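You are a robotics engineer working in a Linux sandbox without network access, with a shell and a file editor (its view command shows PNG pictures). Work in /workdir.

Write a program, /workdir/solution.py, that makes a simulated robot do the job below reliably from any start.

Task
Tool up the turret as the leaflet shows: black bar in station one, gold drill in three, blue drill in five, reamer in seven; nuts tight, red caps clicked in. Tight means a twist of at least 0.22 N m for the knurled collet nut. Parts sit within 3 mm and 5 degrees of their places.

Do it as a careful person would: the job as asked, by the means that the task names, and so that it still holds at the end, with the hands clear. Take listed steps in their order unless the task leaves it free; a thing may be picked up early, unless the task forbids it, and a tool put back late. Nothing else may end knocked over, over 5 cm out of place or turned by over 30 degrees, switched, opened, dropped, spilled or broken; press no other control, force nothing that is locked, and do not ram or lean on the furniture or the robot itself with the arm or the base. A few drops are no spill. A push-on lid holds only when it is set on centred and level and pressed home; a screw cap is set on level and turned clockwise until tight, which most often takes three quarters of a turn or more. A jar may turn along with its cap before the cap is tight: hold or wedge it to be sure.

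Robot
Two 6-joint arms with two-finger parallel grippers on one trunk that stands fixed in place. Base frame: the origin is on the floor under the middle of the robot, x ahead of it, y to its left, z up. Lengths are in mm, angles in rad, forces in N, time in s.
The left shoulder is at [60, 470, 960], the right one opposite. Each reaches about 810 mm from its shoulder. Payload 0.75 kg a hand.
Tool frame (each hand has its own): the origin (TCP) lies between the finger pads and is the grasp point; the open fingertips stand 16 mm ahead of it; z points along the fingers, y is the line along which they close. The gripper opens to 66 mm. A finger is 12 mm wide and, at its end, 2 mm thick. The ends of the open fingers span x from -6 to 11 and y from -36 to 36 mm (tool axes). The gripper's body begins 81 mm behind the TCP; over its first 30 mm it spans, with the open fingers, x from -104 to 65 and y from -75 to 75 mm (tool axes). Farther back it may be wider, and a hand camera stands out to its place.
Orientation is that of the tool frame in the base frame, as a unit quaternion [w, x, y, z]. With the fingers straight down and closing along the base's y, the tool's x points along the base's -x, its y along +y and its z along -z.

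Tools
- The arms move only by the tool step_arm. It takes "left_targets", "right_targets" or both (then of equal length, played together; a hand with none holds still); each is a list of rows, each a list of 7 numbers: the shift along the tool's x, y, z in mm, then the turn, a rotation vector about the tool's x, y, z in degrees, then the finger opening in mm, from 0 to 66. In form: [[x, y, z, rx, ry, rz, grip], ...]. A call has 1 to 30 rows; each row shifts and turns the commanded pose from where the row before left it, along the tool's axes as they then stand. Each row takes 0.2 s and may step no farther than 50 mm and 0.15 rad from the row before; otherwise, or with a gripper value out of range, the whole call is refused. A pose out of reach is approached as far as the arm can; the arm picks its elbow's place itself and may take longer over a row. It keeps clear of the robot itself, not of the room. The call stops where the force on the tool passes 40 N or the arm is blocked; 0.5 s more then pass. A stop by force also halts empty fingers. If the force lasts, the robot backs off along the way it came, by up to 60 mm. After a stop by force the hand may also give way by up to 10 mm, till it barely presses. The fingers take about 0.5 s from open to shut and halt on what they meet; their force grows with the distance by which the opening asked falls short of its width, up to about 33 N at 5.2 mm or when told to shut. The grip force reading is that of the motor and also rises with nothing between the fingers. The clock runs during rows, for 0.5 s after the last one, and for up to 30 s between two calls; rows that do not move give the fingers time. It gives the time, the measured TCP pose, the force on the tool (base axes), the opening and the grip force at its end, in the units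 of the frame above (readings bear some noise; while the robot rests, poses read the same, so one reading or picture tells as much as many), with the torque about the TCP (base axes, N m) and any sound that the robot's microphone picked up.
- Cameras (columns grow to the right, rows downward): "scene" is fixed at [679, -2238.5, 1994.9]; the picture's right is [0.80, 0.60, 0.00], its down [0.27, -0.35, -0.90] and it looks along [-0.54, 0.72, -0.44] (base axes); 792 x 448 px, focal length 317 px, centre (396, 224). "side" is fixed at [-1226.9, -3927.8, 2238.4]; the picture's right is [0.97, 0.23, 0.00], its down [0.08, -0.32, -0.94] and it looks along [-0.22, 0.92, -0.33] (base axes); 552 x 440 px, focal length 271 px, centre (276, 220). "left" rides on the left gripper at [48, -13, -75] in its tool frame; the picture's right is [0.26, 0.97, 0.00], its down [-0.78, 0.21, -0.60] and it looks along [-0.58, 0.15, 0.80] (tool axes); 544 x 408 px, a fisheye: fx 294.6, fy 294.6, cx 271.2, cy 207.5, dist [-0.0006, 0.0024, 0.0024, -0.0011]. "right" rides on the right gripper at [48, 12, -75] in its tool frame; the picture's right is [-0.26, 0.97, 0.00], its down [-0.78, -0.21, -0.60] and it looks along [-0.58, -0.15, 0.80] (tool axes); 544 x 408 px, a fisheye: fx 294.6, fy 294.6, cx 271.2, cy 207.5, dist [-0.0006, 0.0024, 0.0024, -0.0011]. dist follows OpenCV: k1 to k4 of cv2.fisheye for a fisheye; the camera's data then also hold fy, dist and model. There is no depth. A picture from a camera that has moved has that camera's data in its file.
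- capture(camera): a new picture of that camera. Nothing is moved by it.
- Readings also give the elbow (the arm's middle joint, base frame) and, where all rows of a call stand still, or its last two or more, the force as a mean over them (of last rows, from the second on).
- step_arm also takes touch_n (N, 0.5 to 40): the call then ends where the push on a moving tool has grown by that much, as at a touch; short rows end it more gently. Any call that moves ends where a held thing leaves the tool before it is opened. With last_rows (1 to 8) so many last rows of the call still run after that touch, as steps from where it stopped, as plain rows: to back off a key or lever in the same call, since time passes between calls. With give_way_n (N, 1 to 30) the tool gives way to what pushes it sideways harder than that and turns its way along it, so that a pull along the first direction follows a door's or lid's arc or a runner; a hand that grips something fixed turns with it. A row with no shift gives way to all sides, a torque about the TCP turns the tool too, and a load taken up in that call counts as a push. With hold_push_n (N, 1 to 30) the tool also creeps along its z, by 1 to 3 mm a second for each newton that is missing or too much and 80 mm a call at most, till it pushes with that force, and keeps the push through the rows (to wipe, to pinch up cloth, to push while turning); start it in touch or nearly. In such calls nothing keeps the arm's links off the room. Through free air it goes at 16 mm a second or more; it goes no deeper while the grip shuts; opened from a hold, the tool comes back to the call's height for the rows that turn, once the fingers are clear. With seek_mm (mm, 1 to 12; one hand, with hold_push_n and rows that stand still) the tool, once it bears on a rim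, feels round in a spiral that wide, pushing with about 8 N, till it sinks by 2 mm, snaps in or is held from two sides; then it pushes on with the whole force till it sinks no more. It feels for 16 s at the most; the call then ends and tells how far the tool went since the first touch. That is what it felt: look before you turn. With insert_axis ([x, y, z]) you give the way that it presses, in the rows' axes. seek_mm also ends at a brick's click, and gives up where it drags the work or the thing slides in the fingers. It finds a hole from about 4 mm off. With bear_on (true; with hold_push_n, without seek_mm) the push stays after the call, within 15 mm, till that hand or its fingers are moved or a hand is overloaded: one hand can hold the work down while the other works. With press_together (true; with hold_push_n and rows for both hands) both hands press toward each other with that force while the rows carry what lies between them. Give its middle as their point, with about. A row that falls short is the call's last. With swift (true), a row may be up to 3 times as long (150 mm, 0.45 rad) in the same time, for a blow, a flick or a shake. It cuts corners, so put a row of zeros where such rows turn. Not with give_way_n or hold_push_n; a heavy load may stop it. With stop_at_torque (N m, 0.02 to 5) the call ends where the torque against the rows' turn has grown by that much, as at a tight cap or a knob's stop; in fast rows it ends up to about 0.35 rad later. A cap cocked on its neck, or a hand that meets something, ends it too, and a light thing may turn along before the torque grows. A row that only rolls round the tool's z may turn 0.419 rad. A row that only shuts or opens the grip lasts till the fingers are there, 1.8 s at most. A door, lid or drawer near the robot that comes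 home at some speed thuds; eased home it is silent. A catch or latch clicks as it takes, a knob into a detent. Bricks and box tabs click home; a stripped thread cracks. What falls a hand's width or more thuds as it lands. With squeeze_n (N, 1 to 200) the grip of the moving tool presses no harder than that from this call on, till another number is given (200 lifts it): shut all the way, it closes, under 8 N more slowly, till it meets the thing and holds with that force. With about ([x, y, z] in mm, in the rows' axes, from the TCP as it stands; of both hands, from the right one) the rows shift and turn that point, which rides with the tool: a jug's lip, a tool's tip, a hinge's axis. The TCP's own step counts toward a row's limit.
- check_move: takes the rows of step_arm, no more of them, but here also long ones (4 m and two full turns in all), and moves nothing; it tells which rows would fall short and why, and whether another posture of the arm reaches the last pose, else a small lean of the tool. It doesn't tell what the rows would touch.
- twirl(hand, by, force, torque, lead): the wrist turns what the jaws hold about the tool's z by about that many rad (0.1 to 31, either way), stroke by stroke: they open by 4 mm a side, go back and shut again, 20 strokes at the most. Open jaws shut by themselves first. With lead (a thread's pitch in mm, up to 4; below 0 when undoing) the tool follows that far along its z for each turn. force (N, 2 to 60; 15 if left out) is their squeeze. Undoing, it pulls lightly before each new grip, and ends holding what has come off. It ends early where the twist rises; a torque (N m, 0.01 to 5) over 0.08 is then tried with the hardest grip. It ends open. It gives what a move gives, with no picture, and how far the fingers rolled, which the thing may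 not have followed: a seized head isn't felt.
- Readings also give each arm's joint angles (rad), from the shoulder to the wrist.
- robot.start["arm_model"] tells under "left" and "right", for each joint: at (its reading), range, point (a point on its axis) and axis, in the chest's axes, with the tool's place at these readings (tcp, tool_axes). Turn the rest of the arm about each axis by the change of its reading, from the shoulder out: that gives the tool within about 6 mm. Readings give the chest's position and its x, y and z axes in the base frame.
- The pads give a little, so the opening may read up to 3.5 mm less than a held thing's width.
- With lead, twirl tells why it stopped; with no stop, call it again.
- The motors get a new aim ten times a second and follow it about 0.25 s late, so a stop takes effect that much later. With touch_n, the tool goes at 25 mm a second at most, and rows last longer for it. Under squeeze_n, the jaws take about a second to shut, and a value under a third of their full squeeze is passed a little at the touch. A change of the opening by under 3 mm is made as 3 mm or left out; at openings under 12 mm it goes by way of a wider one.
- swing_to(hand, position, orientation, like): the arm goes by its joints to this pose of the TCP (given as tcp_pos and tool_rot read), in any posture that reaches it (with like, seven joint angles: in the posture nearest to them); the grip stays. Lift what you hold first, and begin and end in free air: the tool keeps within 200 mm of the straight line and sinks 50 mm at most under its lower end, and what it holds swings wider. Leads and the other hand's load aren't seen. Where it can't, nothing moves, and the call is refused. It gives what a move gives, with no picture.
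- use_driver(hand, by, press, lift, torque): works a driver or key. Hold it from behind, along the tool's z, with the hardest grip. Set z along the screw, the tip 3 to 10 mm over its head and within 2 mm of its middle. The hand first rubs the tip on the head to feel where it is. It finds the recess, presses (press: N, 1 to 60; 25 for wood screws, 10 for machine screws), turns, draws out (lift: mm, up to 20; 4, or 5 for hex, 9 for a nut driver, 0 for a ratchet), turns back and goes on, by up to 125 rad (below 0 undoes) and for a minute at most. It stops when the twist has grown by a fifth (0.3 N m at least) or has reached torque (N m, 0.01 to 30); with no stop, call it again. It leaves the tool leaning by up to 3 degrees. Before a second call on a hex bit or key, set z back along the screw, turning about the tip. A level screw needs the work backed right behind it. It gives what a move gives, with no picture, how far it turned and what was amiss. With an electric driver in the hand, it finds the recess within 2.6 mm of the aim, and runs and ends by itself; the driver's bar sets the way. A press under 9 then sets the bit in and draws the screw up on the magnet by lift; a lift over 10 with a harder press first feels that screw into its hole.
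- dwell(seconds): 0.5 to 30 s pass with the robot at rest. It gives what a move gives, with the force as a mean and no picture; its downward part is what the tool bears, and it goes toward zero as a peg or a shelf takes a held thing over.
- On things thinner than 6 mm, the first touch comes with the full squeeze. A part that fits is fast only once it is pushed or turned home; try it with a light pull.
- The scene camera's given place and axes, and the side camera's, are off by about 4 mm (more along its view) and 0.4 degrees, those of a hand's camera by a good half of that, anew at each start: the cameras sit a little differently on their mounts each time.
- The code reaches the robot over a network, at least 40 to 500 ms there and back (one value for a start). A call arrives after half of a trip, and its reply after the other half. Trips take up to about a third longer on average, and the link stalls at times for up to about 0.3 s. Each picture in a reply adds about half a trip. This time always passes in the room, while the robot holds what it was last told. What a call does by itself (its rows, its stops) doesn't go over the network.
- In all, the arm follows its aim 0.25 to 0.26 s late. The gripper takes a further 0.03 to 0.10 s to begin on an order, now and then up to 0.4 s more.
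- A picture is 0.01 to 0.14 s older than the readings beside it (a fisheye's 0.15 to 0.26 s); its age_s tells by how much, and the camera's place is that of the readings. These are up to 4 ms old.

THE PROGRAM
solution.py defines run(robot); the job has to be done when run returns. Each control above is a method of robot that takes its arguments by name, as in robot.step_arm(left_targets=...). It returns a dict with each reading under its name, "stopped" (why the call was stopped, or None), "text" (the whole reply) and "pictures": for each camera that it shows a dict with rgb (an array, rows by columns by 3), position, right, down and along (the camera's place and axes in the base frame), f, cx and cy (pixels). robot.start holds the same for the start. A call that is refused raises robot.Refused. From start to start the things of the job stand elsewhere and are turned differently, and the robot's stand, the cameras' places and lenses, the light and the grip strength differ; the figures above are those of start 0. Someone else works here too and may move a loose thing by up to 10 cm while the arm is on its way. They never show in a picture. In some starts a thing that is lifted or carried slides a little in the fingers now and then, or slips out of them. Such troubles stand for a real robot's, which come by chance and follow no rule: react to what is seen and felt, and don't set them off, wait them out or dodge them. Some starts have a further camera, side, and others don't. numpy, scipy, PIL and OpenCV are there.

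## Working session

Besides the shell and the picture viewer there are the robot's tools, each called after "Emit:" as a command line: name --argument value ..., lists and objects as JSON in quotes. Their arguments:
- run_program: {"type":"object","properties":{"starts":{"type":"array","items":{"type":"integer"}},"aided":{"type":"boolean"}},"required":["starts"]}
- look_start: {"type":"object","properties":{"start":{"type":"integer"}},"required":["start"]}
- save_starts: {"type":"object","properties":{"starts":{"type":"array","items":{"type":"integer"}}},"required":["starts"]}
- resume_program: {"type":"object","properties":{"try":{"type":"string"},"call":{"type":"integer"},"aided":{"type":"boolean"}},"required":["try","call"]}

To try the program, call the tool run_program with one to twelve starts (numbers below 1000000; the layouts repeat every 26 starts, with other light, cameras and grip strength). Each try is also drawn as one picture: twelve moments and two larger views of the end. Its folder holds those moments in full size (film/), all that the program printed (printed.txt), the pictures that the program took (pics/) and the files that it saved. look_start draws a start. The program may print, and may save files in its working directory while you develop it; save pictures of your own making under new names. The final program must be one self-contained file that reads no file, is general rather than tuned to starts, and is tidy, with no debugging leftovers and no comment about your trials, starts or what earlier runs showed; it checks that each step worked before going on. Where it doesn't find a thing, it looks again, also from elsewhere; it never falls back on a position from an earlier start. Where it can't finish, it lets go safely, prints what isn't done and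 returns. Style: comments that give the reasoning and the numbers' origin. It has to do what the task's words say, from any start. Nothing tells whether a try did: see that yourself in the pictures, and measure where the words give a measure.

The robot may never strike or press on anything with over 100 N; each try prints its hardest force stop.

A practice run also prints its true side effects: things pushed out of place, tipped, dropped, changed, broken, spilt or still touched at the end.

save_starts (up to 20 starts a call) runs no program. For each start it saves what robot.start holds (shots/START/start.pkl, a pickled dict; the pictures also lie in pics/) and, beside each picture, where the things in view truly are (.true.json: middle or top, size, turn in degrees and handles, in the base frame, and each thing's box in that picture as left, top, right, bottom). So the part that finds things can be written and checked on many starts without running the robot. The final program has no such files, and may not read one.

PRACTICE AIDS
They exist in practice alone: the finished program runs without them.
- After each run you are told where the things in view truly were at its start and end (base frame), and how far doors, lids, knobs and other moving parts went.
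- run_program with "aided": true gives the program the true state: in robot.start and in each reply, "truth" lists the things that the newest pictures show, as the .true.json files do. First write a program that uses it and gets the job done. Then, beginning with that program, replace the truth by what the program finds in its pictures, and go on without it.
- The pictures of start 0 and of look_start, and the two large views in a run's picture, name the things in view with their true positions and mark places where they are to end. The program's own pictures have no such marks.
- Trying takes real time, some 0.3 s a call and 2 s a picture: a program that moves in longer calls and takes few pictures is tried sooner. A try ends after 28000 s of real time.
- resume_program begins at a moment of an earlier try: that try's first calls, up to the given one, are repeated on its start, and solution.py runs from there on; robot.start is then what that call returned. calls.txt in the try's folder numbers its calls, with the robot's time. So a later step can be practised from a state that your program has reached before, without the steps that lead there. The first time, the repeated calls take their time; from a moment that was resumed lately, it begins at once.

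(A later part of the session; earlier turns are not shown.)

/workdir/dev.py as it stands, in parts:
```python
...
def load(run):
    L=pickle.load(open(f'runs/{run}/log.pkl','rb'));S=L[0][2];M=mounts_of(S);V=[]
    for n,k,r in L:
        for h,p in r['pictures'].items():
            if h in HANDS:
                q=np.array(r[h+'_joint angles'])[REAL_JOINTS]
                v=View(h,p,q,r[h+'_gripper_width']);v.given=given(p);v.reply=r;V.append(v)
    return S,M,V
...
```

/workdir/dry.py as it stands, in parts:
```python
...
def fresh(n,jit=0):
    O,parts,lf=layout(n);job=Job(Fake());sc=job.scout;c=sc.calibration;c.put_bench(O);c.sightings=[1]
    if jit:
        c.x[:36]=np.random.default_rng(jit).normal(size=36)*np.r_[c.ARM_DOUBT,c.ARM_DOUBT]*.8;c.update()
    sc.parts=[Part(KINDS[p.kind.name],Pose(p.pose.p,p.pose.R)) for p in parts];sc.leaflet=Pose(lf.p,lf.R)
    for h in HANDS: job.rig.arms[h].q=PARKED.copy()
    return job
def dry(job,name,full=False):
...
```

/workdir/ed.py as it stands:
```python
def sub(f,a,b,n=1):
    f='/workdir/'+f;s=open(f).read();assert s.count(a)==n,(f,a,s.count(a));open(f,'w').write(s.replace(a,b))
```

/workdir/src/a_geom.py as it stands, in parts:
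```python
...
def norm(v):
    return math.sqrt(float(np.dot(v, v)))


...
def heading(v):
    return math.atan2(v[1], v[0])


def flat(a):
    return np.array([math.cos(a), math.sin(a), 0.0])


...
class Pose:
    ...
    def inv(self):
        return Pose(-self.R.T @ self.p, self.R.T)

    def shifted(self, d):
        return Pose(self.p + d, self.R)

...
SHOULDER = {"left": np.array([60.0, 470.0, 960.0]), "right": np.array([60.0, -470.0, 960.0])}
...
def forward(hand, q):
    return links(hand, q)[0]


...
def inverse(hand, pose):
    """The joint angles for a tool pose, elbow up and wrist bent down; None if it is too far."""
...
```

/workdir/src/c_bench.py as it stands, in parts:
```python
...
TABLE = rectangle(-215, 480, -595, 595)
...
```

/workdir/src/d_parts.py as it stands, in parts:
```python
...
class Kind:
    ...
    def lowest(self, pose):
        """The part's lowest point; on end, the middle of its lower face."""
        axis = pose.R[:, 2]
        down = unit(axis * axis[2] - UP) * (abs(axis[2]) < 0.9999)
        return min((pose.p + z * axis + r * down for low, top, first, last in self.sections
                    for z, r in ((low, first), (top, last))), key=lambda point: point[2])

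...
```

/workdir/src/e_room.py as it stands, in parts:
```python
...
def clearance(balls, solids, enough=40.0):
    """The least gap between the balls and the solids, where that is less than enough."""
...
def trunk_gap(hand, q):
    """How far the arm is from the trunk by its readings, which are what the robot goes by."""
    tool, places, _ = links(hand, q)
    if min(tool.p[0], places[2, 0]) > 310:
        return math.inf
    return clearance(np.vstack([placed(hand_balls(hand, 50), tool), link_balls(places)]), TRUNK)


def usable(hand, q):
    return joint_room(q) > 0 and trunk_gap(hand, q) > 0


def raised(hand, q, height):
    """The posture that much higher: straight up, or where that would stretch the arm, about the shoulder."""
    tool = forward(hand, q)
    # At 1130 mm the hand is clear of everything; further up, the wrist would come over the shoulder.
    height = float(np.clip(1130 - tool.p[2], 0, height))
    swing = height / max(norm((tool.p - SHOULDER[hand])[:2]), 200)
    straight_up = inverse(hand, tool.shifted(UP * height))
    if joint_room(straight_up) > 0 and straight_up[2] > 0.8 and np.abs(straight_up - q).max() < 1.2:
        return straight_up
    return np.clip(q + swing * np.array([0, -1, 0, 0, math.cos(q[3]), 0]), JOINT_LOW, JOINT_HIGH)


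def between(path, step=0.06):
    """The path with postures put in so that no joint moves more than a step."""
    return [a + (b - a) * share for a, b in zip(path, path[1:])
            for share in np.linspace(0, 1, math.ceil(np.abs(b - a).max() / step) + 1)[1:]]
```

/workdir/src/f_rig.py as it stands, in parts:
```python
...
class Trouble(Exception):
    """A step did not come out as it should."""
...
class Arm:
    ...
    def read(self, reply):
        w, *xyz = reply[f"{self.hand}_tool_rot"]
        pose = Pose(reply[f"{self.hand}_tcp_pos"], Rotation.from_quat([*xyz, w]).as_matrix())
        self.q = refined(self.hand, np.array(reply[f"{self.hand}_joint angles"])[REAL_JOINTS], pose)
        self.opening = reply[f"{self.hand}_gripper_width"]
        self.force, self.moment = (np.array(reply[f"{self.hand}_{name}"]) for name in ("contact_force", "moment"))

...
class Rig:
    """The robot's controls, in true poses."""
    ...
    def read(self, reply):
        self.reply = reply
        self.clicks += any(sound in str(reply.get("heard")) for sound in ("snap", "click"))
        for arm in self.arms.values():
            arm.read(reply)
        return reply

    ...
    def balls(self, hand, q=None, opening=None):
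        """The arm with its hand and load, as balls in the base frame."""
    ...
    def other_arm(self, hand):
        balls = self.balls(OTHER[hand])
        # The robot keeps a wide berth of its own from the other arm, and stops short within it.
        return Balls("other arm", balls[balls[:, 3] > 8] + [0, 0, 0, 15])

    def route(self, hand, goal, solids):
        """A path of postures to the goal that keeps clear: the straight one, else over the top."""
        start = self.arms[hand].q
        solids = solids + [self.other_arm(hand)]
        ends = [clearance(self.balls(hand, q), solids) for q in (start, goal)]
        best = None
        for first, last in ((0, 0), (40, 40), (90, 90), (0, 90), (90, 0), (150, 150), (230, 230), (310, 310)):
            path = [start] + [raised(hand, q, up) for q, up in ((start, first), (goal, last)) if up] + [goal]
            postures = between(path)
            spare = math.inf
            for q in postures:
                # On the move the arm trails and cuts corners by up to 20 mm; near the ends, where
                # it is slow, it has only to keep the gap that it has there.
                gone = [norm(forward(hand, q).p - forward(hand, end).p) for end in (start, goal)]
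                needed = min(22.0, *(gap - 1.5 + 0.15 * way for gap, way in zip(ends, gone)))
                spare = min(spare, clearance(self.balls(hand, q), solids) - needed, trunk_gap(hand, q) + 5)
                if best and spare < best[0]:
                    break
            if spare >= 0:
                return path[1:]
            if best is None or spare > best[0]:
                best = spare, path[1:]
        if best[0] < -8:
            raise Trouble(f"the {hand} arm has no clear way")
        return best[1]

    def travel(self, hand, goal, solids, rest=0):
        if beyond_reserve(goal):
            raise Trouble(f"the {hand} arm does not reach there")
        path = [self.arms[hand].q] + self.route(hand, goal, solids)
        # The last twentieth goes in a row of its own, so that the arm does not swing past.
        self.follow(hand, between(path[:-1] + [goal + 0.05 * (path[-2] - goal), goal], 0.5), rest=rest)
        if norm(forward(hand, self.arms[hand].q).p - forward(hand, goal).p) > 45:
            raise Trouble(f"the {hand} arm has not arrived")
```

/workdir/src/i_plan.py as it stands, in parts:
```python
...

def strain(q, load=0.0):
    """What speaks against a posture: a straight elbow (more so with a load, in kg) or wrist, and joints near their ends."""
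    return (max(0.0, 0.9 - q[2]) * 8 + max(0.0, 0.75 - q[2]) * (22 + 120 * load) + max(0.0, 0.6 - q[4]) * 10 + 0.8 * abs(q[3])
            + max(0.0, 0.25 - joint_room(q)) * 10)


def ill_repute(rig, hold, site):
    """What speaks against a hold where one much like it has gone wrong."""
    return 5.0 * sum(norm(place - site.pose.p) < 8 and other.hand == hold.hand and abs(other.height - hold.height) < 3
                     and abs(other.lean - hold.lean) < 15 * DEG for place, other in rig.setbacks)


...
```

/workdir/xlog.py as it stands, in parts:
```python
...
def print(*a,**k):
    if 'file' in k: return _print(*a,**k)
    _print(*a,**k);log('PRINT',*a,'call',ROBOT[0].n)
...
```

```bash
cd /workdir && cat src/g_find.py
```

```text
# ------------------------------------------------------------------------------ finding things
def colour_ratios(view, pixels):
    """At these pixels the logarithms of red over green, of green over blue, and of green."""
    red, green, blue = np.moveaxis(np.log(np.float32(sample(view.blurred, pixels)) + 6), -1, 0)
    return np.stack([red - green, green - blue, green], -1)


def has_colour(colour, ratios):
    """Sorts colour ratios, taken against those of the bench's wood, by the parts' materials."""
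    redder, yellower, lighter = np.moveaxis(ratios, -1, 0)
    grey = (redder < -0.06) & (yellower < -0.1) & (yellower > -0.55)
    return {"red": redder > 0.45, "brass": (redder < 0.45) & (yellower > 0.22), "blue": yellower < -0.55,
            "black": grey & (lighter < -0.5),
            # Steel also mirrors the wood, so only about half of it looks grey.
            "steel": grey & (lighter > -0.85)}[colour]


class Backdrop:
    """What a view should show if the bench were bare, and where it shows something else."""

    def __init__(self, view, bench, solids, wood=None):
        pixels = np.stack(np.meshgrid(np.arange(0.0, view.lens.width, 2), np.arange(0.0, view.lens.height, 2)), -1)
        ratios, free = colour_ratios(view, pixels), view.free[::2, ::2] > 0
        self.evidence = np.zeros(free.shape, np.float32)  # 1: something else, -1: bare, 0: cannot tell
        self.wood = wood  # the table's colour; the one handed in is for views that show too little of it
        stations = [station(n)[:2] for n in range(1, 9)]
        tops = [(TABLE, 0.0, [], 0), (OCTAGON, TURRET_TOP, stations, STATION_RADIUS)] + list(RACKS.values())
        for corners, top, holes, radius in tops:
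            points = view.on_level(pixels, bench.p[2] + top)
            on = free & (Prism("top", bench, corners, -99, 99).distance(points) < -3)
            local = bench.inv()(points[on])[:, :2]
            plain = ~hidden(solids + view.blockers, view.camera.p, points[on] + 3 * UP, 2.0)
            for hole in holes:
                plain &= np.linalg.norm(local - hole, axis=1) > radius + 3
            if corners is OCTAGON:
                plain &= np.linalg.norm(local, axis=1) > HUB_RADIUS + 4
            on[on] = plain
            if on.sum() < 300:
                continue
            usual = np.median(ratios[on], 0)
            off = ratios[on] - usual
            # Shadows keep the colour to within 0.05 and darken by 0.6 at most.
            self.evidence[on] = np.where((np.hypot(off[:, 0], off[:, 1]) > 0.12) | (off[:, 2] < -0.75), 1, -1)
            if corners is TABLE and (wood is None or (on.sum() > 1500 and norm((usual - wood)[:2]) < 0.1)):
                self.wood = usual


@lru_cache(maxsize=8)
def edge_field(view):
    """Each pixel's edge strength (0 to 1) and direction, as a vector of twice its angle."""
    dx, dy = (cv2.Sobel(view.image, cv2.CV_32F, *order, scale=1 / 8) for order in ((1, 0), (0, 1)))
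    xx, yy, xy = (dx * dx).mean(2), (dy * dy).mean(2), (dx * dy).mean(2)
    weight = np.clip((np.sqrt(xx + yy) - 2) / 5, 0, 1) / (xx + yy + 1e-6) * view.free
    return cv2.GaussianBlur(np.dstack([(xx - yy) * weight, 2 * xy * weight]), (0, 0), 1.3)


def ground_grid(xs, ys):
    return np.stack([*np.meshgrid(xs, ys, indexing="ij"), np.zeros((len(xs), len(ys)))], -1)


def leaflet_place(views, bench):
    """The leaflet's place on the bench: the rectangle of its size where no view shows wood."""
    size = 2.0
    xs, ys = np.arange(90, 480, size), np.arange(-460, 460, size)
    grid = bench(ground_grid(xs, ys))
    wood = np.zeros(grid.shape[:2], np.float32)
    for view in views:
        wood += (sample(view.backdrop.evidence, view.project(grid) / 2, cv2.INTER_NEAREST) < 0) & ~hidden(
            fixture_solids(bench), view.camera.p, grid + UP)
    wood = np.minimum(wood, 1)
    rim = outline(rectangle(0, LEAFLET_DEPTH, -LEAFLET_WIDTH / 2, LEAFLET_WIDTH / 2), 0, 1)
    rim = rim[rim.points[:, 0] < 0.6 * LEAFLET_DEPTH]
    places = ground_grid(np.arange(130, 300, 3.0), np.arange(-180, 180, 5.0)).reshape(-1, 3)
    best = None
    for angle in np.arange(-21, 22, 1.5) * DEG:
        turned = rim.moved(Pose(np.zeros(3), about_z(angle)))
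        merit = 0
        for step in (-9, -3, 3, 9):
            cells = ((places[:, None] + turned.points + step * turned.side)[..., :2] - [xs[0], ys[0]]) / size
            merit = merit + np.sign(step) * sample(wood, cells[..., ::-1]).mean(1)
        if best is None or merit.max() > best[0]:
            best = merit.max(), Pose(places[merit.argmax()], about_z(angle))
    return best[1]


def level_under(points, bench):
    """The height over the table of the fixture, if any, that lies under each point."""
    level = np.zeros(points.shape[:-1])
    for solid in fixture_solids(bench):
        if isinstance(solid, Prism):
            over = solid.distance(points * [1, 1, 0] + UP * (bench.p[2] + 1)) < 0
            level[over] = np.maximum(level[over], solid.high)
    return level


class Clutter:
    """Cells over the bench, rated by how well the views agree that something stands there."""

    def __init__(self, views, bench, solids):
        size = 4.0
        grid = bench(ground_grid(np.arange(-210, 400, size), np.arange(-590, 590, size)))
        grid[..., 2] += level_under(grid, bench)
        self.cells = grid + UP * np.array([5.0, 18.0, 34.0, 60.0])[:, None, None, None]
        total, count = np.zeros((2,) + self.cells.shape[:-1], np.float32)
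        for view in views:
            evidence = sample(view.backdrop.evidence, view.project(self.cells) / 2, cv2.INTER_NEAREST)
            told = evidence != 0
            evidence[told] *= ~hidden(solids, view.camera.p, self.cells[told])
            total += evidence
            count += np.abs(evidence)
        self.merit = np.array([cv2.GaussianBlur(layer, (0, 0), 5 / size) for layer in np.maximum(total / (count + 1), 0)])

    def strike_off(self, solids):
        for solid in solids:
            self.merit[solid.distance(self.cells) < 14] = 0

    def spots(self, most):
        """The best places, one by one."""
        for _ in range(most):
            if self.merit.max() < 0.1:
                return
            spot = self.cells[np.unravel_index(self.merit.argmax(), self.merit.shape)]
            self.merit[:, np.linalg.norm((self.cells[0] - spot)[..., :2], axis=-1) < 24] = 0
            yield spot


def views_of(point, views, solids, most=5):
    """The views that show the point and its surroundings best."""
    cloud = point + 20 * np.array([(0, 0, 0), (1, 0, 0), (-1, 0, 0), (0, 1, 0), (0, -1, 0), (0, 0, 1)])
    rated = []
    for view in views:
        share = (view.shows(cloud) & ~hidden(solids + view.blockers, view.camera.p, cloud + 3 * UP)).mean()
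        if share > 0.4:
            rated.append((share ** 2 / norm(point - view.camera.p), view))
    return [view for _, view in sorted(rated, key=lambda pair: -pair[0])[:most]]


def part_edges(kind, pose, view, solids, spacing):
    edges = kind.edges(pose, view.camera.p, spacing)
    edges = edges[view.shows(edges.points)]
    return edges[~hidden(solids + view.blockers, view.camera.p, edges.points + 0.7 * UP, -0.3)]


class Fit:
    """A part's pose as fitted to the edges in some views, and how well it suits them."""

    def __init__(self, kind, pose, doubt, views, solids, reaches=(5, 3, 2), start=None):
        """pose and doubt are what is known beforehand: the spread of the middle's place and of the turn."""
        self.kind, self.views = kind, views
        middle = Pose(UP * kind.length / 2)
        expected, fitted, prior = pose @ middle, (start or pose) @ middle, np.linalg.inv(doubt)
        for reach in reaches:
            found, rows = [], []
            for view in views:
                edges = part_edges(kind, fitted @ middle.inv(), view, solids, 2.0)
                offset, weight, gain, seen = find_edges(view, view.camera, edges, reach)
                found.append((offset, weight, seen))
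                rows.append(np.hstack([gain, cross(edges.points - fitted.p, gain)]))
            (offset, weight, seen), rows = (np.concatenate(column) for column in zip(*found)), np.vstack(rows)
            step, self.information, _ = robust_step(rows, offset, weight, 0.4 * reach, prior, fitted.step_to(expected))
            fitted = fitted.nudged(step)
        self.pose, self.middle = fitted @ middle.inv(), fitted.p
        self.count = int(seen.sum())
        # A few points in view agree with anything, so they count as so many misses more.
        self.agrees = agreement(offset - rows @ step, weight, seen) * self.count / (self.count + 12)
        self.solids = solids

    @cached_property
    def coloured(self):
        """From 0 to 1: whether the part's place has the part's colour."""
        core, found = self.pose(self.kind.core), []
        for view in self.views:
            shown = core[view.shows(core) & ~hidden(self.solids + view.blockers, view.camera.p, core, -0.5)]
            found.append(has_colour(self.kind.colour, colour_ratios(view, view.project(shown)) - view.backdrop.wood))
        found = np.concatenate(found)
        return min(1.0, found.sum() / (len(found) + 2) / {"steel": 0.45, "black": 0.6}.get(self.kind.colour, 0.75))

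    @property
    def merit(self):
        return self.agrees * self.coloured


@lru_cache(maxsize=None)
def all_directions(count=130):
    """Directions spread evenly over the sphere, some 18 degrees apart."""
    z = np.linspace(-1, 1, count)
    return [math.sqrt(1 - h * h) * flat(2.39996 * k) + h * UP for k, h in enumerate(z)]


def search_part(kind, spot, directions, views, solids, bench, tries):
    """Tries the part near the spot with its axis in these directions; returns the best fits."""
    steps = np.arange(-21, 22, 3.0)
    support = float(level_under(spot[None], bench)[0])
    rated = []
    for axis in directions:
        # Upright it may stand in a hole; otherwise it rests on the table or on a fixture.
        levels = np.arange(support, -2, -3.5) if axis[2] == 1 else sorted({0.0, support})
        shifts = (ground_grid(steps, steps).reshape(-1, 1, 3) + np.outer(levels, UP)).reshape(-1, 3)
        pose = kind.resting(axis, np.r_[spot[:2], bench.p[2]])
        middle, merit, count = pose(UP * kind.length / 2), 0, 12
        for view in views:
            edges = kind.edges(pose, view.camera.p, 5.0)
            edges = edges[~hidden(solids, view.camera.p, edges.points + UP * (support + 1))]
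            pixels, normal, _ = edge_frames(view, view.camera, edges)
            # Over so small a range the whole outline just slides across the picture.
            slide = view.project(middle + shifts) - view.project(middle)
            field = sample(edge_field(view), pixels + slide[:, None], cv2.INTER_NEAREST)
            merit = merit + field[..., 0] @ (normal[:, 0] ** 2 - normal[:, 1] ** 2) + field[..., 1] @ (2 * normal.prod(1))
            count += len(edges)
        rated.append((merit.max() / count, pose.shifted(shifts[merit.argmax()])))
    doubt = np.diag(spread(4, 10) ** 2)
    return [Fit(kind, pose, doubt, views, solids, (4, 3, 2, 2)) for _, pose in sorted(rated, key=lambda pair: -pair[0])[:tries]]


def overlaps(kind, pose, solids):
    """Whether the part would run through another one."""
    return clearance(placed(kind.balls, pose), [solid for solid in solids if isinstance(solid, Rod)], 0.0) < -4


SURE = 0.53  # the merit of a part in its true pose is 0.6 to 0.85; that of anything else stays under 0.45


def find_parts(wanted, views, bench, solids):
    """Finds as many of the wanted kinds as it can, where no solid is as yet; returns their fits.

    Most parts stand upright, which is quick to try. What is left over is then tried in any pose.
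    """
    wanted, solids, found, doubtful = list(wanted), list(solids), [], []
    clutter = Clutter(views, bench, solids)
    clutter.strike_off(solid for solid in solids if isinstance(solid, Rod))

    def fits_at(spot, kinds, directions, tries):
        near = views_of(spot, views, solids)
        return [fit for kind in dict.fromkeys(kinds) if near
                for fit in search_part(kind, spot, directions, near, solids, bench, tries)
                if fit.merit > SURE and not overlaps(kind, fit.pose, solids)]

    def take_best(fits):
        if fits:
            best = max(fits, key=lambda fit: fit.merit)
            found.append(best)
            wanted.remove(best.kind)
            solids.extend(best.kind.rods(best.pose))
            clutter.strike_off(best.kind.rods(best.pose))

    for spot in clutter.spots(50):
        upright = fits_at(spot, wanted, [UP], 1)
        if not upright:
            doubtful.append(spot)
        elif not any(fit.merit > 0.65 and angle_between(fit.pose.R[:, 2], UP) < 8 * DEG for fit in upright):
            # A squat part on its side passes fairly well for one that stands.
            upright += fits_at(spot, [fit.kind for fit in upright], all_directions(), 6)
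        take_best(upright)
    for spot in doubtful[:12]:
        if all(rod.distance(spot) > 10 for rod in solids if isinstance(rod, Rod)):
            take_best(fits_at(spot, wanted, all_directions(), 6))
    return found


def find_tools(wanted, slots, views, solids):
    """The fits of those tools that stand in one of the slots."""
    doubt, fits, found = np.diag(spread([1, 1, 0.5], 2) ** 2), [], []
    for pose in slots:
        near = views_of(pose(60 * UP), views, solids)
        fits += [Fit(kind, pose, doubt, near, solids, (3, 2)) for kind in wanted if near]
    for fit in sorted(fits, key=lambda fit: -fit.merit):
        if fit.merit > 0.35 and all(fit.kind is not other.kind and norm(fit.pose.p - other.pose.p) > 20 for other in found):
            found.append(fit)
    return found
```

```bash
cd /workdir && grep -n "^STOCK\|^PRINT" runs/058_start180/log.txt | cut -c1-200 | head -20; grep -v "feel_down\|lower\|swing got\|wedge\|click_in\|^REVIEW" runs/058_start180/log.txt | awk '/^STATE 7 /,/^STATE 9 /' | cut -c1-175; sed -n 1,219p src/c_bench.py | grep -n "def \|^[A-Z_]* =" 
```

```text
2:STOCK missing [] odd [('spring collet', array([-172., -351.,   21.]), 22), ('boring holder', array([211., 157.,  41.]), 152)] call 61
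86:PRINT At the spring collet of station 3: the right arm cannot follow a straight line there. call 332
88:STOCK missing [] odd [('boring holder', array([211., 157.,  41.]), 151)] call 370
96:PRINT At the spring collet of station 3: the right arm was stopped in row 4 (right hand): the held thing left the tool; the commanded pose is now the measured one. call 384
100:STOCK missing [] odd [('spring collet', array([ 336., -248.,   20.]), 14), ('boring holder', array([211., 157.,  41.]), 151)] call 463
103:PRINT At the spring collet of station 3: there is no way to fetch it. call 463
106:STOCK missing [] odd [('spring collet', array([ 344., -249.,   15.]), 19), ('boring holder', array([211., 157.,  41.]), 153)] call 540
109:PRINT At the spring collet of station 3: there is no way to fetch it. call 540
112:STOCK missing [] odd [('boring holder', array([211., 157.,  41.]), 152), ('spring collet', array([  78., -318.,   24.]), 120)] call 616
174:PRINT At the boring holder of station 1: the boring holder does not come up. call 937
183:STOCK missing ['spring collet'] odd [('boring holder', array([-177.,  227.,   23.]), 90)] call 1074
246:PRINT At the spring collet of station 3: there is no way to fetch it. call 1333
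248:STOCK missing [] odd [('spring collet', array([376., 155.,  19.]), 118)] call 1371
250:PRINT Not done: the spring collet of station 3; the gold drill of station 3; the collet nut of station 3. call 1386
STATE 7 call 325 t 510.5
DO the spring collet of station 3 3 f 0
TAKE spring collet right lean 20 h36 spin 340 open 40 cost 3.5 [-165.7 -348.8    3.3] lift 22.0 call 325 t 510.5
  confirm v [63, 64] [1, 1] a0.52 c1.00 d [-2.4  1.1 -0.4] T[-4.4 -2.4 -1.9] t0/19 y-170
PRINT At the spring collet of station 3: the right arm cannot follow a straight line there. call 332
STOCK missing [] odd [('boring holder', array([211., 157.,  41.]), 151)] call 370
STATE 8 call 370 t 586.2
DO the spring collet of station 3 3 f 1
TAKE spring collet right lean 30 h36 spin 70 open 40 cost 0.3 [-177.7 -353.1   -0. ] lift 22.0 call 370 t 586.2
  confirm v [83, 84] [1, 1] a0.65 c1.00 d [-0.1  0.3  0.2] T[-0.2 -0.3 -0.2] t0/0 y-170
  look v85 a0.69 n93 dfoot [ 0.8 -1.1  0.4] dax 2.0 corr [ 0.2  0.3 -0.3] T[ 0.5 -0.5 -1. ] t1/2 y-170
 PUT [  0.9 -82.7  75.5] spin 40 cost 0.0 lift 47.0 w 23.2 call 383
      !! 384 stopped in row 4 (right hand): the held thing left the tool; the commanded pose is now the measured one thud
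PRINT At the spring collet of station 3: the right arm was stopped in row 4 (right hand): the held thing left the tool; the commanded pose is now the measured one. call 384
      !! 385 None thud, thud, thud, thud
STOCK missing [] odd [('spring collet', array([ 336., -248.,   20.]), 14), ('boring holder', array([211., 157.,  41.]), 151)] call 463
STATE 9 call 463 t 775.0
8:OCTAGON = [TURRET_APOTHEM / math.cos(math.pi / 8) * flat((k + 0.5) * math.pi / 4)[:2] for k in range(8)]
10:RACKS = {
16:TOOL_SLOTS = [np.array([60.0, y, 5.0]) for y in (-192.5, -247.5, -302.5, -357.5)]
17:TABLE = rectangle(-215, 480, -595, 595)
21:def station(number):
26:def fixture_solids(bench):
33:def room_solids(bench, leaflet):
44:def outline(corners, z, bright_inside):
53:def fixture_edges():
62:def visible_fixture_edges(view, bench, solids):
73:def find_turret(view, top):
115:def spread(mm, degrees):
133:    def __init__(self):
144:    def arm(self, hand):
147:    def put_bench(self, origin):
152:    def update(self):
159:    def tool(self, hand, q):
163:    def camera(self, hand, q):
177:    def predict(self, hand, q):
181:    def add(self, hand, q, camera, information, pull):
191:    def add_mount(self, hand, mount, information):
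198:    def solve(self, rounds):
216:    def joints(self, hand, tool):
```

```bash
cd /workdir && cat dry.py; sed -n 1,45p src/c_bench.py; grep -n "def forward" -A42 src/a_geom.py
```

```text
from off import *
from t20 import layout
import dev,types
OUT=[]
def tag(k): return k.name.split()[0][:3]+k.name.split()[-1][:1]
def route(rig,h,q,sc):
    try: rig.route(h,q,sc.solids())
    except Trouble:
        OUT[-1]+='!route';print('route',rig.arms[h].q,q,forward(h,rig.arms[h].q).p,forward(h,q).p,[nearest(rig.balls(h,x),sc.solids(),1) for x in (rig.arms[h].q,q)],trunk_gap(h,q))
    rig.arms[h].q=q
def take(self,site,ap):
    rig,h,part=self.rig,self.hand,self.part;rig.clicks+=1;self.c=ap.cost;OUT.append('v') if ap.steep else None
    OUT.append('%s%d%s'%(h[0],round(self.hold.lean/DEG),'' if self.hold.height==part.kind.grips[0] else 'h%d'%self.hold.height))
    for hh in HANDS: rig.arms[hh].q=PARKED.copy()
    tool=self.hold.tool(site.pose,ap.spin);rig.arms[h].opening=ap.opening;route(rig,h,rig.calibration.joints(h,backed_off(tool,steep=ap.steep)),self.scout)
    part.grasp=tool.inv()@site.pose;part.pose=None;rig.arms[h].load=part;rig.arms[h].opening=grip_width(part.kind,self.hold.height)
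    rig.arms[h].q=rig.calibration.joints(h,tool.shifted(UP*site.lift))
def over(self,site,ap):
    rig,h=self.rig,self.hand;self.site,self.approach=site,ap;OUT[-1]+='/%.0f+%.0f'%(self.c,ap.cost)+'^'*ap.steep
    route(rig,h,rig.calibration.joints(h,self.hold.tool(site.pose,ap.spin).shifted(UP*site.lift)),self.scout)
def put(self,site,ap):
    over(self,site,ap);rig,h=self.rig,self.hand
    rig.arms[h].load=None;self.part.pose=site.pose;rig.arms[h].opening=ap.opening;rig.arms[h].q=rig.calibration.joints(h,backed_off(self.hold.tool(site.pose,ap.spin),steep=ap.steep));route(rig,h,PARKED,self.scout)
def drag(self,other,end):
    B=self.scout.bench.inv();OUT.append('DRAG(%s %d,%d>%d,%d by %s)'%(tag(other.kind),*B(other.pose.p)[:2],*B(end)[:2],tag(self.kind)));other.pose=Pose(end)
Carry.take,Carry.put,Carry.bring_over,Carry.drag=take,put,over,drag
Carry.rise=Carry.look=lambda *a:None
Rig.relax=Scout.look=lambda *a:None
def fit_at(self,step,views,h): return types.SimpleNamespace(pose=step.pose(self.scout.bench).shifted(-UP*6*(views=='down')),merit=1)
Job.fit_at=fit_at
def rd(scout,nut,seat):
    s=Spanner(scout,nut,seat,(3,5,8,12,18,24),lambda h,sp,st:2*math.pi/st);OUT.append('RUN:%s%d'%(s.hand[0],round(s.stroke/DEG)));return 'down'
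dev.run_down=rd
dev.tighten=lambda *r: None
old_aside=Job.set_aside
def aside(self,part,*a):
    OUT.append('[aside '+tag(part.kind));r=old_aside(self,part,*a);OUT.append('%s]'%('' if r else 'FAILED'));return r
Job.set_aside=aside
def fresh(n,jit=0):
    O,parts,lf=layout(n);job=Job(Fake());sc=job.scout;c=sc.calibration;c.put_bench(O);c.sightings=[1]
    if jit:
        c.x[:36]=np.random.default_rng(jit).normal(size=36)*np.r_[c.ARM_DOUBT,c.ARM_DOUBT]*.8;c.update()
    sc.parts=[Part(KINDS[p.kind.name],Pose(p.pose.p,p.pose.R)) for p in parts];sc.leaflet=Pose(lf.p,lf.R)
    for h in HANDS: job.rig.arms[h].q=PARKED.copy()
    return job
def dry(job,name,full=False):
    t0=time.time();OUT.clear();sc=job.scout;B=sc.bench;lines=[' '.join(OUT)]
    for _ in range(40):
        st=next((s for s in job.steps if s.ready and not s.done),None)
        if st is None: break
        OUT.clear();OUT.append(tag(st.kind)+str(st.number)+':')
        if not st.part and not job.candidates(st): sc.parts.append(Part(st.kind,st.pose(B)));st.accept(sc.parts[-1]);st.clicked=True
        try: job.do(st)
        except Trouble as t:
            OUT.append('NONE(%s)'%t)
            if not st.part: p=job.candidates(st)[0];OUT.append(str(B.inv()(p.middle).round()));p.pose=st.pose(B);st.accept(p);st.clicked=True
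            else: st.done=True
        l=' '.join(OUT).replace(': ',':')
        import re
        if full or re.search(r'NONE|\^|:v | v |DRAG|route|aside|[/+][7-9]\b|[/+]\d\d\b(?<!0)|[/+][1-4]0\b(?!/)|chu\w1',l): lines.append(l)
    print(name,B.p[:2].round(),'%.0fs'%(time.time()-t0),'  '.join(lines),flush=True)
    return job
if __name__=='__main__':
    for a in sys.argv[1:]:
        if a.endswith('pkl'): dry(job_from(a),a)
        else: dry(fresh(*map(int,a.split(':'))),a)


# ------------------------------------------------------------------------------- the fixtures
# Measured from calibrated hand camera pictures, in the bench's frame: its origin is on the table
# under the turret's middle, and station one lies towards -x.
TURRET_TOP, TURRET_APOTHEM, STATION_CIRCLE, STATION_RADIUS = 62.0, 116.1, 83.0, 10.25
HUB_RADIUS, HUB_TOP = 32.6, 65.3
OCTAGON = [TURRET_APOTHEM / math.cos(math.pi / 8) * flat((k + 0.5) * math.pi / 4)[:2] for k in range(8)]
# name: outline, top, holes, their radius
RACKS = {
    "holder rack": (rectangle(-45.3, 115.3, 164.8, 325.4), 43.6,
                    [(x, y) for x in (-5.1, 74.8) for y in (204.8, 284.7)], 10.8),
    "small rack": (rectangle(-137.1, -12.7, -414.4, -165.5), 22.0,
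                   [(x, y) for x in (-44.4, -106.2) for y in (-196.7, -258.5, -320.3, -382.1)], 10.65),
    "tool rack": (rectangle(32.3, 87.8, -385.2, -164.5), 33.0, [], 0.0)}
TOOL_SLOTS = [np.array([60.0, y, 5.0]) for y in (-192.5, -247.5, -302.5, -357.5)]
TABLE = rectangle(-215, 480, -595, 595)
LEAFLET_WIDTH, LEAFLET_DEPTH, LEAFLET_HEIGHT = 420.0, 193.0, 265.0


def station(number):
    """The middle of a station's mouth; they count counter-clockwise from the front."""
    return TURRET_TOP * UP - STATION_CIRCLE * flat((number - 1) * math.pi / 4)


def fixture_solids(bench):
    return [Prism("turret", bench, OCTAGON, 0, TURRET_TOP),
            Prism("turret base", bench, rectangle(-100, 100, -100, 100), 0, 10),
            Rod("hub", bench(UP * TURRET_TOP), UP, HUB_TOP - TURRET_TOP, HUB_RADIUS)
            ] + [Prism(name, bench, rack[0], 0, rack[1]) for name, rack in RACKS.items()]


def room_solids(bench, leaflet):
    """The bench with all that stands on and round it; leaflet is the middle of its front edge."""
    half, slope = LEAFLET_WIDTH / 2, math.hypot(LEAFLET_DEPTH, LEAFLET_HEIGHT)
    sheet = bench @ leaflet @ Pose(np.zeros(3), about_y(math.atan2(LEAFLET_DEPTH, LEAFLET_HEIGHT)))
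    return fixture_solids(bench) + [
        Prism("leaflet", sheet, rectangle(-2, 30, -half, half), 0, slope),
        Prism("leaflet base", bench @ leaflet, rectangle(0, LEAFLET_DEPTH, -half, half), 0, 4),
        Prism("table", bench, TABLE, -60, 0),
        Prism("tool chest", bench, rectangle(-50, 500, 625, 1400), -700, 235)]


def outline(corners, z, bright_inside):
    lines = []
150:def forward(hand, q):
151-    return links(hand, q)[0]
152-
153-
154-def jacobian(hand, q, point=None):
155-    """Shift of the point (the TCP if none is given) and turn of the tool for each joint."""
156-    tool, places, axes = links(hand, q)
157-    lever = (tool.p if point is None else point) - places[[0, 0, 1, 2, 2, 2]]
158-    return np.hstack([cross(axes, lever), axes]).T
159-
160-
161-def inverse(hand, pose):
162-    """The joint angles for a tool pose, elbow up and wrist bent down; None if it is too far."""
163-    s = MIRROR[hand]
164-    w = pose.p - pose.R[:, 2] * WRIST_TO_TCP - SHOULDER[hand]
165-    upper, offset = norm(UPPER_ARM), math.atan2(UPPER_ARM[0], UPPER_ARM[2])
166-    c = (w @ w - upper ** 2 - FOREARM ** 2) / (2 * upper * FOREARM)
167-    if abs(c) > 1:
168-        return None
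169-    bend = math.acos(c)
170-    swing = heading(w)
171-    lift = (math.atan2(math.hypot(w[0], w[1]), w[2]) - offset
172-            - math.atan2(FOREARM * math.sin(bend), upper + FOREARM * c))
173-    M = (about_z(swing) @ about_y(lift + bend + offset)).T @ pose.R
174-    return np.array([s * swing, lift, bend + offset, s * math.atan2(M[1, 2], M[0, 2]),
175-                     math.acos(max(-1.0, min(1.0, M[2, 2]))), s * math.atan2(M[2, 1], -M[2, 0])])
176-
177-
178-def joint_room(q):
179-    """How far the nearest joint is from the end of its usable range; below 0 outside it."""
180-    return -1.0 if q is None else float(min((q - JOINT_LOW).min(), (JOINT_HIGH - q).min()))
181-
182-
183-def beyond_reserve(q):
184-    return q is None or bool(((q < JOINT_LOW - JOINT_RESERVE) | (q > JOINT_HIGH + JOINT_RESERVE)).any())
185-
186-
187-# ------------------------------------------------------------------------------------ solids
188-class Prism:
189-    """An upright convex prism; corners go counter-clockwise in the frame of the pose."""
190-
191-    def __init__(self, name, pose, corners, low, high):
192-        self.name, self.pose, self.low, self.high = name, pose, low, high
```

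```bash
cd /workdir && cp -r src bak/src_c13a && cat > e1.py <<'E'
from ed import sub
s=open('src/f_rig.py').read()
a=s.index('    def route(self');b=s.index('    def travel(self')
s=s[:a]+'''    def carrying_paths(self, hand, goal):
        """Paths by two more postures, first those from which a part that fell would be least in peril."""
        arm, bench = self.arms[hand], self.calibration.bench
        across = flat(heading(forward(hand, goal).p - forward(hand, arm.q).p) + math.pi / 2)

        def foot(q):
            return arm.load.kind.lowest(self.calibration.tool(hand, q) @ arm.load.grasp)

        def vias(end, other):
            third = forward(hand, end + (other - end) / 3)
            beside = [inverse(hand, third.shifted(side * across)) for side in range(-120, 121, 60)]
            postures = [raised(hand, q, up) for q in [end] + [q for q in beside if usable(hand, q) and strain(q) < 4]
                        for up in (0, 25, 50, 80, 120, 170)]
            return [(q, foot(q), peril(bench, foot(end), foot(q))) for q in postures]

        pairs = itertools.product(vias(arm.q, goal), vias(goal, arm.q))
        rated = [(going + peril(bench, a, b) + coming, [arm.q, first, last, goal]) for (first, a, going), (last, b, coming) in pairs]
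        return [path for _, path in sorted(rated, key=lambda pair: pair[0])]

    def route(self, hand, goal, solids):
        """A path of postures to the goal that keeps clear: as low as it can be, else over the top."""
        start, solids = self.arms[hand].q, solids + [self.other_arm(hand)]
        ends = [(forward(hand, q).p, clearance(self.balls(hand, q), solids)) for q in (start, goal)]

        @lru_cache(maxsize=None)
        def spare_between(first, last):
            least = math.inf
            for q in between([np.array(first), np.array(last)]):
                # On the move the arm trails and cuts corners by up to 20 mm; near the ends, where
                # it is slow, it has only to keep the gap that it has there.
                needed = min(22.0, *(gap - 1.5 + 0.15 * norm(forward(hand, q).p - place) for place, gap in ends))
                least = min(least, clearance(self.balls(hand, q), solids) - needed, trunk_gap(hand, q) + 5)
                if least < -8:
                    break
            return least

        def spares(path):
            return (spare_between(tuple(path[k]), tuple(path[k + 1])) for k in (0, 2, 1))

        plain = [[start, raised(hand, start, first), raised(hand, goal, last), goal] for first, last in (
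            (0, 0), (40, 40), (90, 90), (0, 90), (90, 0), (150, 150), (230, 230), (310, 310))]
        paths = self.carrying_paths(hand, goal) + plain if self.arms[hand].load else plain
        path = next((path for path in paths if all(spare >= 0 for spare in spares(path))), None)
        path = path or max(plain, key=lambda path: min(spares(path)))
        if min(spares(path)) < -8:
            raise Trouble(f"the {hand} arm has no clear way")
        return [q for q in path[1:3] if min(norm(q - start), norm(q - goal)) > 1e-6] + [goal]

'''+s[b:]
open('src/f_rig.py','w').write(s)
sub('src/e_room.py','''def between(path''','''def peril(bench, first, last):
    """What speaks against carrying a part's lowest point along this line, should it fall on the way.

    The higher it falls from, the farther it rolls: off the table, or to where no arm can take it.
    """
    points = first + np.linspace(0.1, 0.9, 5)[:, None] * (last - first)
    x, y, height = bench.inv()(points).T
    reach = np.min([np.linalg.norm((points - shoulder)[:, :2], axis=1) for shoulder in SHOULDER.values()], 0)
    front, side = np.min(TABLE, 0)
    room = np.min([x - front, -side - abs(y), 680 - reach], 0).clip(0)
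    height = height.clip(0)
    return norm(last - first) * np.mean(0.05 + (height + 20) / (height + 120) * np.exp(-room / (height + 60)))


def between(path''')
sub('src/e_room.py','''    tool = forward(hand, q)
    # At 1130''','''    if not height:
        return q
    tool = forward(hand, q)
    # At 1130''')
E
python3 e1.py; head -30 src/a_geom.py; grep -n "def rectangle" -A3 src/*.py; cat dev.py | head -30
```

```text
import math
from functools import cached_property, lru_cache

import cv2
import numpy as np
from scipy.spatial.transform import Rotation

# Lengths are in mm and angles in rad, in the robot's base frame, unless a name says otherwise.
HANDS = ("left", "right")
OTHER = {"left": "right", "right": "left"}
UP = np.array([0.0, 0.0, 1.0])
DEG = math.pi / 180


# ---------------------------------------------------------------------------------- geometry
def norm(v):
    return math.sqrt(float(np.dot(v, v)))


def unit(v):
    return np.asarray(v, float) / (norm(v) + 1e-12)


def cross(a, b):
    a, b = np.asarray(a), np.asarray(b)
    return np.stack([a[..., 1] * b[..., 2] - a[..., 2] * b[..., 1],
                     a[..., 2] * b[..., 0] - a[..., 0] * b[..., 2],
                     a[..., 0] * b[..., 1] - a[..., 1] * b[..., 0]], -1)


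src/a_geom.py:248:def rectangle(x0, x1, y0, y1):
src/a_geom.py-249-    return [(x0, y0), (x1, y0), (x1, y1), (x0, y1)]
src/a_geom.py-250-
src/a_geom.py-251-
import glob,pickle,sys,time,json
for f in sorted(glob.glob('/workdir/src/*.py')): exec(compile(open(f).read(),f,'exec'))
from mont import mont
np.set_printoptions(precision=2,suppress=True,linewidth=200)
def given(p): return Pose(p['position'],Rotation.from_matrix(np.array([p['right'],p['down'],p['along']]).T).as_matrix())
def mounts_of(S): return {h:forward(h,np.array(S['arm_model'][h]['at'])[REAL_JOINTS]).inv()@given(S['pictures'][h]) for h in HANDS}
def load(run):
    L=pickle.load(open(f'runs/{run}/log.pkl','rb'));S=L[0][2];M=mounts_of(S);V=[]
    for n,k,r in L:
        for h,p in r['pictures'].items():
            if h in HANDS:
                q=np.array(r[h+'_joint angles'])[REAL_JOINTS]
                v=View(h,p,q,r[h+'_gripper_width']);v.given=given(p);v.reply=r;V.append(v)
    return S,M,V
def draw(v,E=None,cam=None,s=1.8,gamma=1,mask=False,col=(0,255,0)):
    im=cv2.resize((255*(v.rgb[...,::-1]/255)**gamma).astype(np.uint8),None,fx=s,fy=s,interpolation=cv2.INTER_CUBIC)
    if mask:
        m=cv2.resize(v.free*255,im.shape[1::-1]);im[cv2.Canny(m,50,100)>0]=(0,0,255)
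    if E is not None: dots(im,v,E.points,cam,s,col)
    return im
def dots(im,v,X,cam=None,s=1.8,col=(0,255,0)):
    for u in (v.project(X,cam)+.5)*s-.5:
        if np.abs(u).max()<5000: cv2.circle(im,(int(round(u[0]*8)),int(round(u[1]*8))),6,col,-1,cv2.LINE_AA,3)
def views(run):
    out=[]
    for d in pickle.load(open(f'runs/{run}/views.pkl','rb')):
        d['pic']=dict(d['pic'],rgb=cv2.imdecode(d['pic']['jpg'],1)) if 'jpg' in d['pic'] else d['pic'];v=View(d['hand'],d['pic'],d['q'],d['opening']);v.mount=Pose(*d['mount']);v.place(Pose(*d['camera']),v.mount);v.mask_fingers(v.mount);v.anchored=d['anchored'];v.d=d
        v.blockers=[Balls('o',np.c_[d['other'],d['otherr']])] if d.get('other') is not None else []
        out.append(v)
    return out
```

```bash
cd /workdir && cat > e2.py <<'E'
from ed import sub
sub('src/a_geom.py','import math\n','import itertools\nimport math\n')
sub('src/f_rig.py','''            postures = [raised(hand, q, up) for q in [end] + [q for q in beside if usable(hand, q) and strain(q) < 4]
                        for up in (0, 25, 50, 80, 120, 170)]
''','''            beside = [q for q in beside if usable(hand, q) and strain(q) < strain(end) + 3]
            postures = [raised(hand, q, up) for q in [end] + beside for up in (0, 25, 50, 80, 120, 170)]
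''')
s=open('src/i_plan.py').read()
a=s.index('def strain(');b=s.index('def ill_repute(')
f=s[a:b];open('src/i_plan.py','w').write(s[:a]+s[b:])
sub('src/e_room.py','def raised(hand',f+'def raised(hand')
E
python3 e2.py; cat > t82.py <<'E'
import dry
from dry import *
ST=[]
def total(rig,h,path):
    arm=rig.arms[h];P=[arm.q]+between([arm.q]+path,0.1);F=[arm.load.kind.lowest(rig.calibration.tool(h,q)@arm.load.grasp) for q in P]
    return sum(peril(rig.calibration.bench,a,b) for a,b in zip(F,F[1:])),sum(norm(b-a) for a,b in zip(F,F[1:])),max(f[2] for f in F)-740,min(q[2] for q in P),np.abs(np.diff(P,axis=0)).sum(0).max()
oldroute=Rig.route
def rt(self,h,goal,solids):
    t=time.time();p=oldroute(self,h,goal,solids);t=time.time()-t
    if self.arms[h].load:
        cp=Rig.carrying_paths;Rig.carrying_paths=lambda *a:[]
        p0=oldroute(self,h,goal,solids);Rig.carrying_paths=cp
        ST.append((*total(self,h,p0),*total(self,h,p),t))
        if VERB: print(self.arms[h].load.kind.name,np.round(ST[-1],1))
    return p
Rig.route=rt
VERB=len(sys.argv)==2
for a in sys.argv[1:]:
    ST.clear();dry(fresh(int(a)),a);print(np.mean(ST,0),np.max(ST,0)[-1])
E
ulimit -v 3000000; python3 t82.py 25
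```

```text
red cap [104.8 333.3 124.5   0.9   1.1  73.4 266.2  86.9   1.    1.    0.1]
red cap [229.2 600.2 174.5   1.1   2.9  97.9 424.2  85.7   1.2   2.9   0.2]
red cap [293.5 531.6 124.5   0.8   1.  229.3 474.  116.6   0.9   1.    0.1]
collet holder [146.4 350.7 127.5   1.    0.5 101.6 311.   91.4   1.    0.8   0.1]
spring collet [272.1 489.6 244.9   0.8   0.8 272.1 489.6 244.9   0.8   0.8   0.3]
spring collet [117.  298.7 163.    0.8   0.9  93.6 246.2 141.5   0.8   0.9   0.2]
reamer [245.4 555.4 210.6   0.9   2.3 146.4 472.5 138.    0.9   2.3   0.1]
gold drill [ 83.6 229.8 178.    1.2   0.5  49.7 158.6 138.    1.3   0.2   0.1]
collet nut [235.8 463.7 290.    0.9   2.2 142.8 370.2 237.6   1.2   2.2   0.4]
collet nut [254.6 558.3 293.1   0.9   1.2 150.7 373.6 220.6   0.9   0.9   0.2]
boring holder [197.1 429.6 163.6   0.9   1.6 172.7 397.8 137.5   0.9   1.7   0.3]
boring holder [286.7 542.8 237.5   0.8   0.9 202.3 458.9 187.2   0.8   1.2   0.3]
reducing sleeve [463.3 773.  291.5   1.    2.5 138.3 352.5 167.2   0.9   2.5   0.3]
reducing sleeve [ 70.3 194.5 158.5   1.2   1.8  48.1 140.9 130.7   1.2   1.8   0.2]
blue drill [237.1 526.1 202.5   0.9   2.6 141.3 399.2 149.1   0.9   2.6   0.3]
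black bar [247.7 565.6 253.2   1.3   0.8  80.6 317.8 129.9   1.3   0.7   0.1]
25 [495. -30.] 17s   sprc7:v r40/6+0  borh5:r40/0+3^
[217.78 465.19 202.34   0.97   1.47 133.81 353.32 150.18   0.99   1.47   0.22] 0.4249110221862793
```

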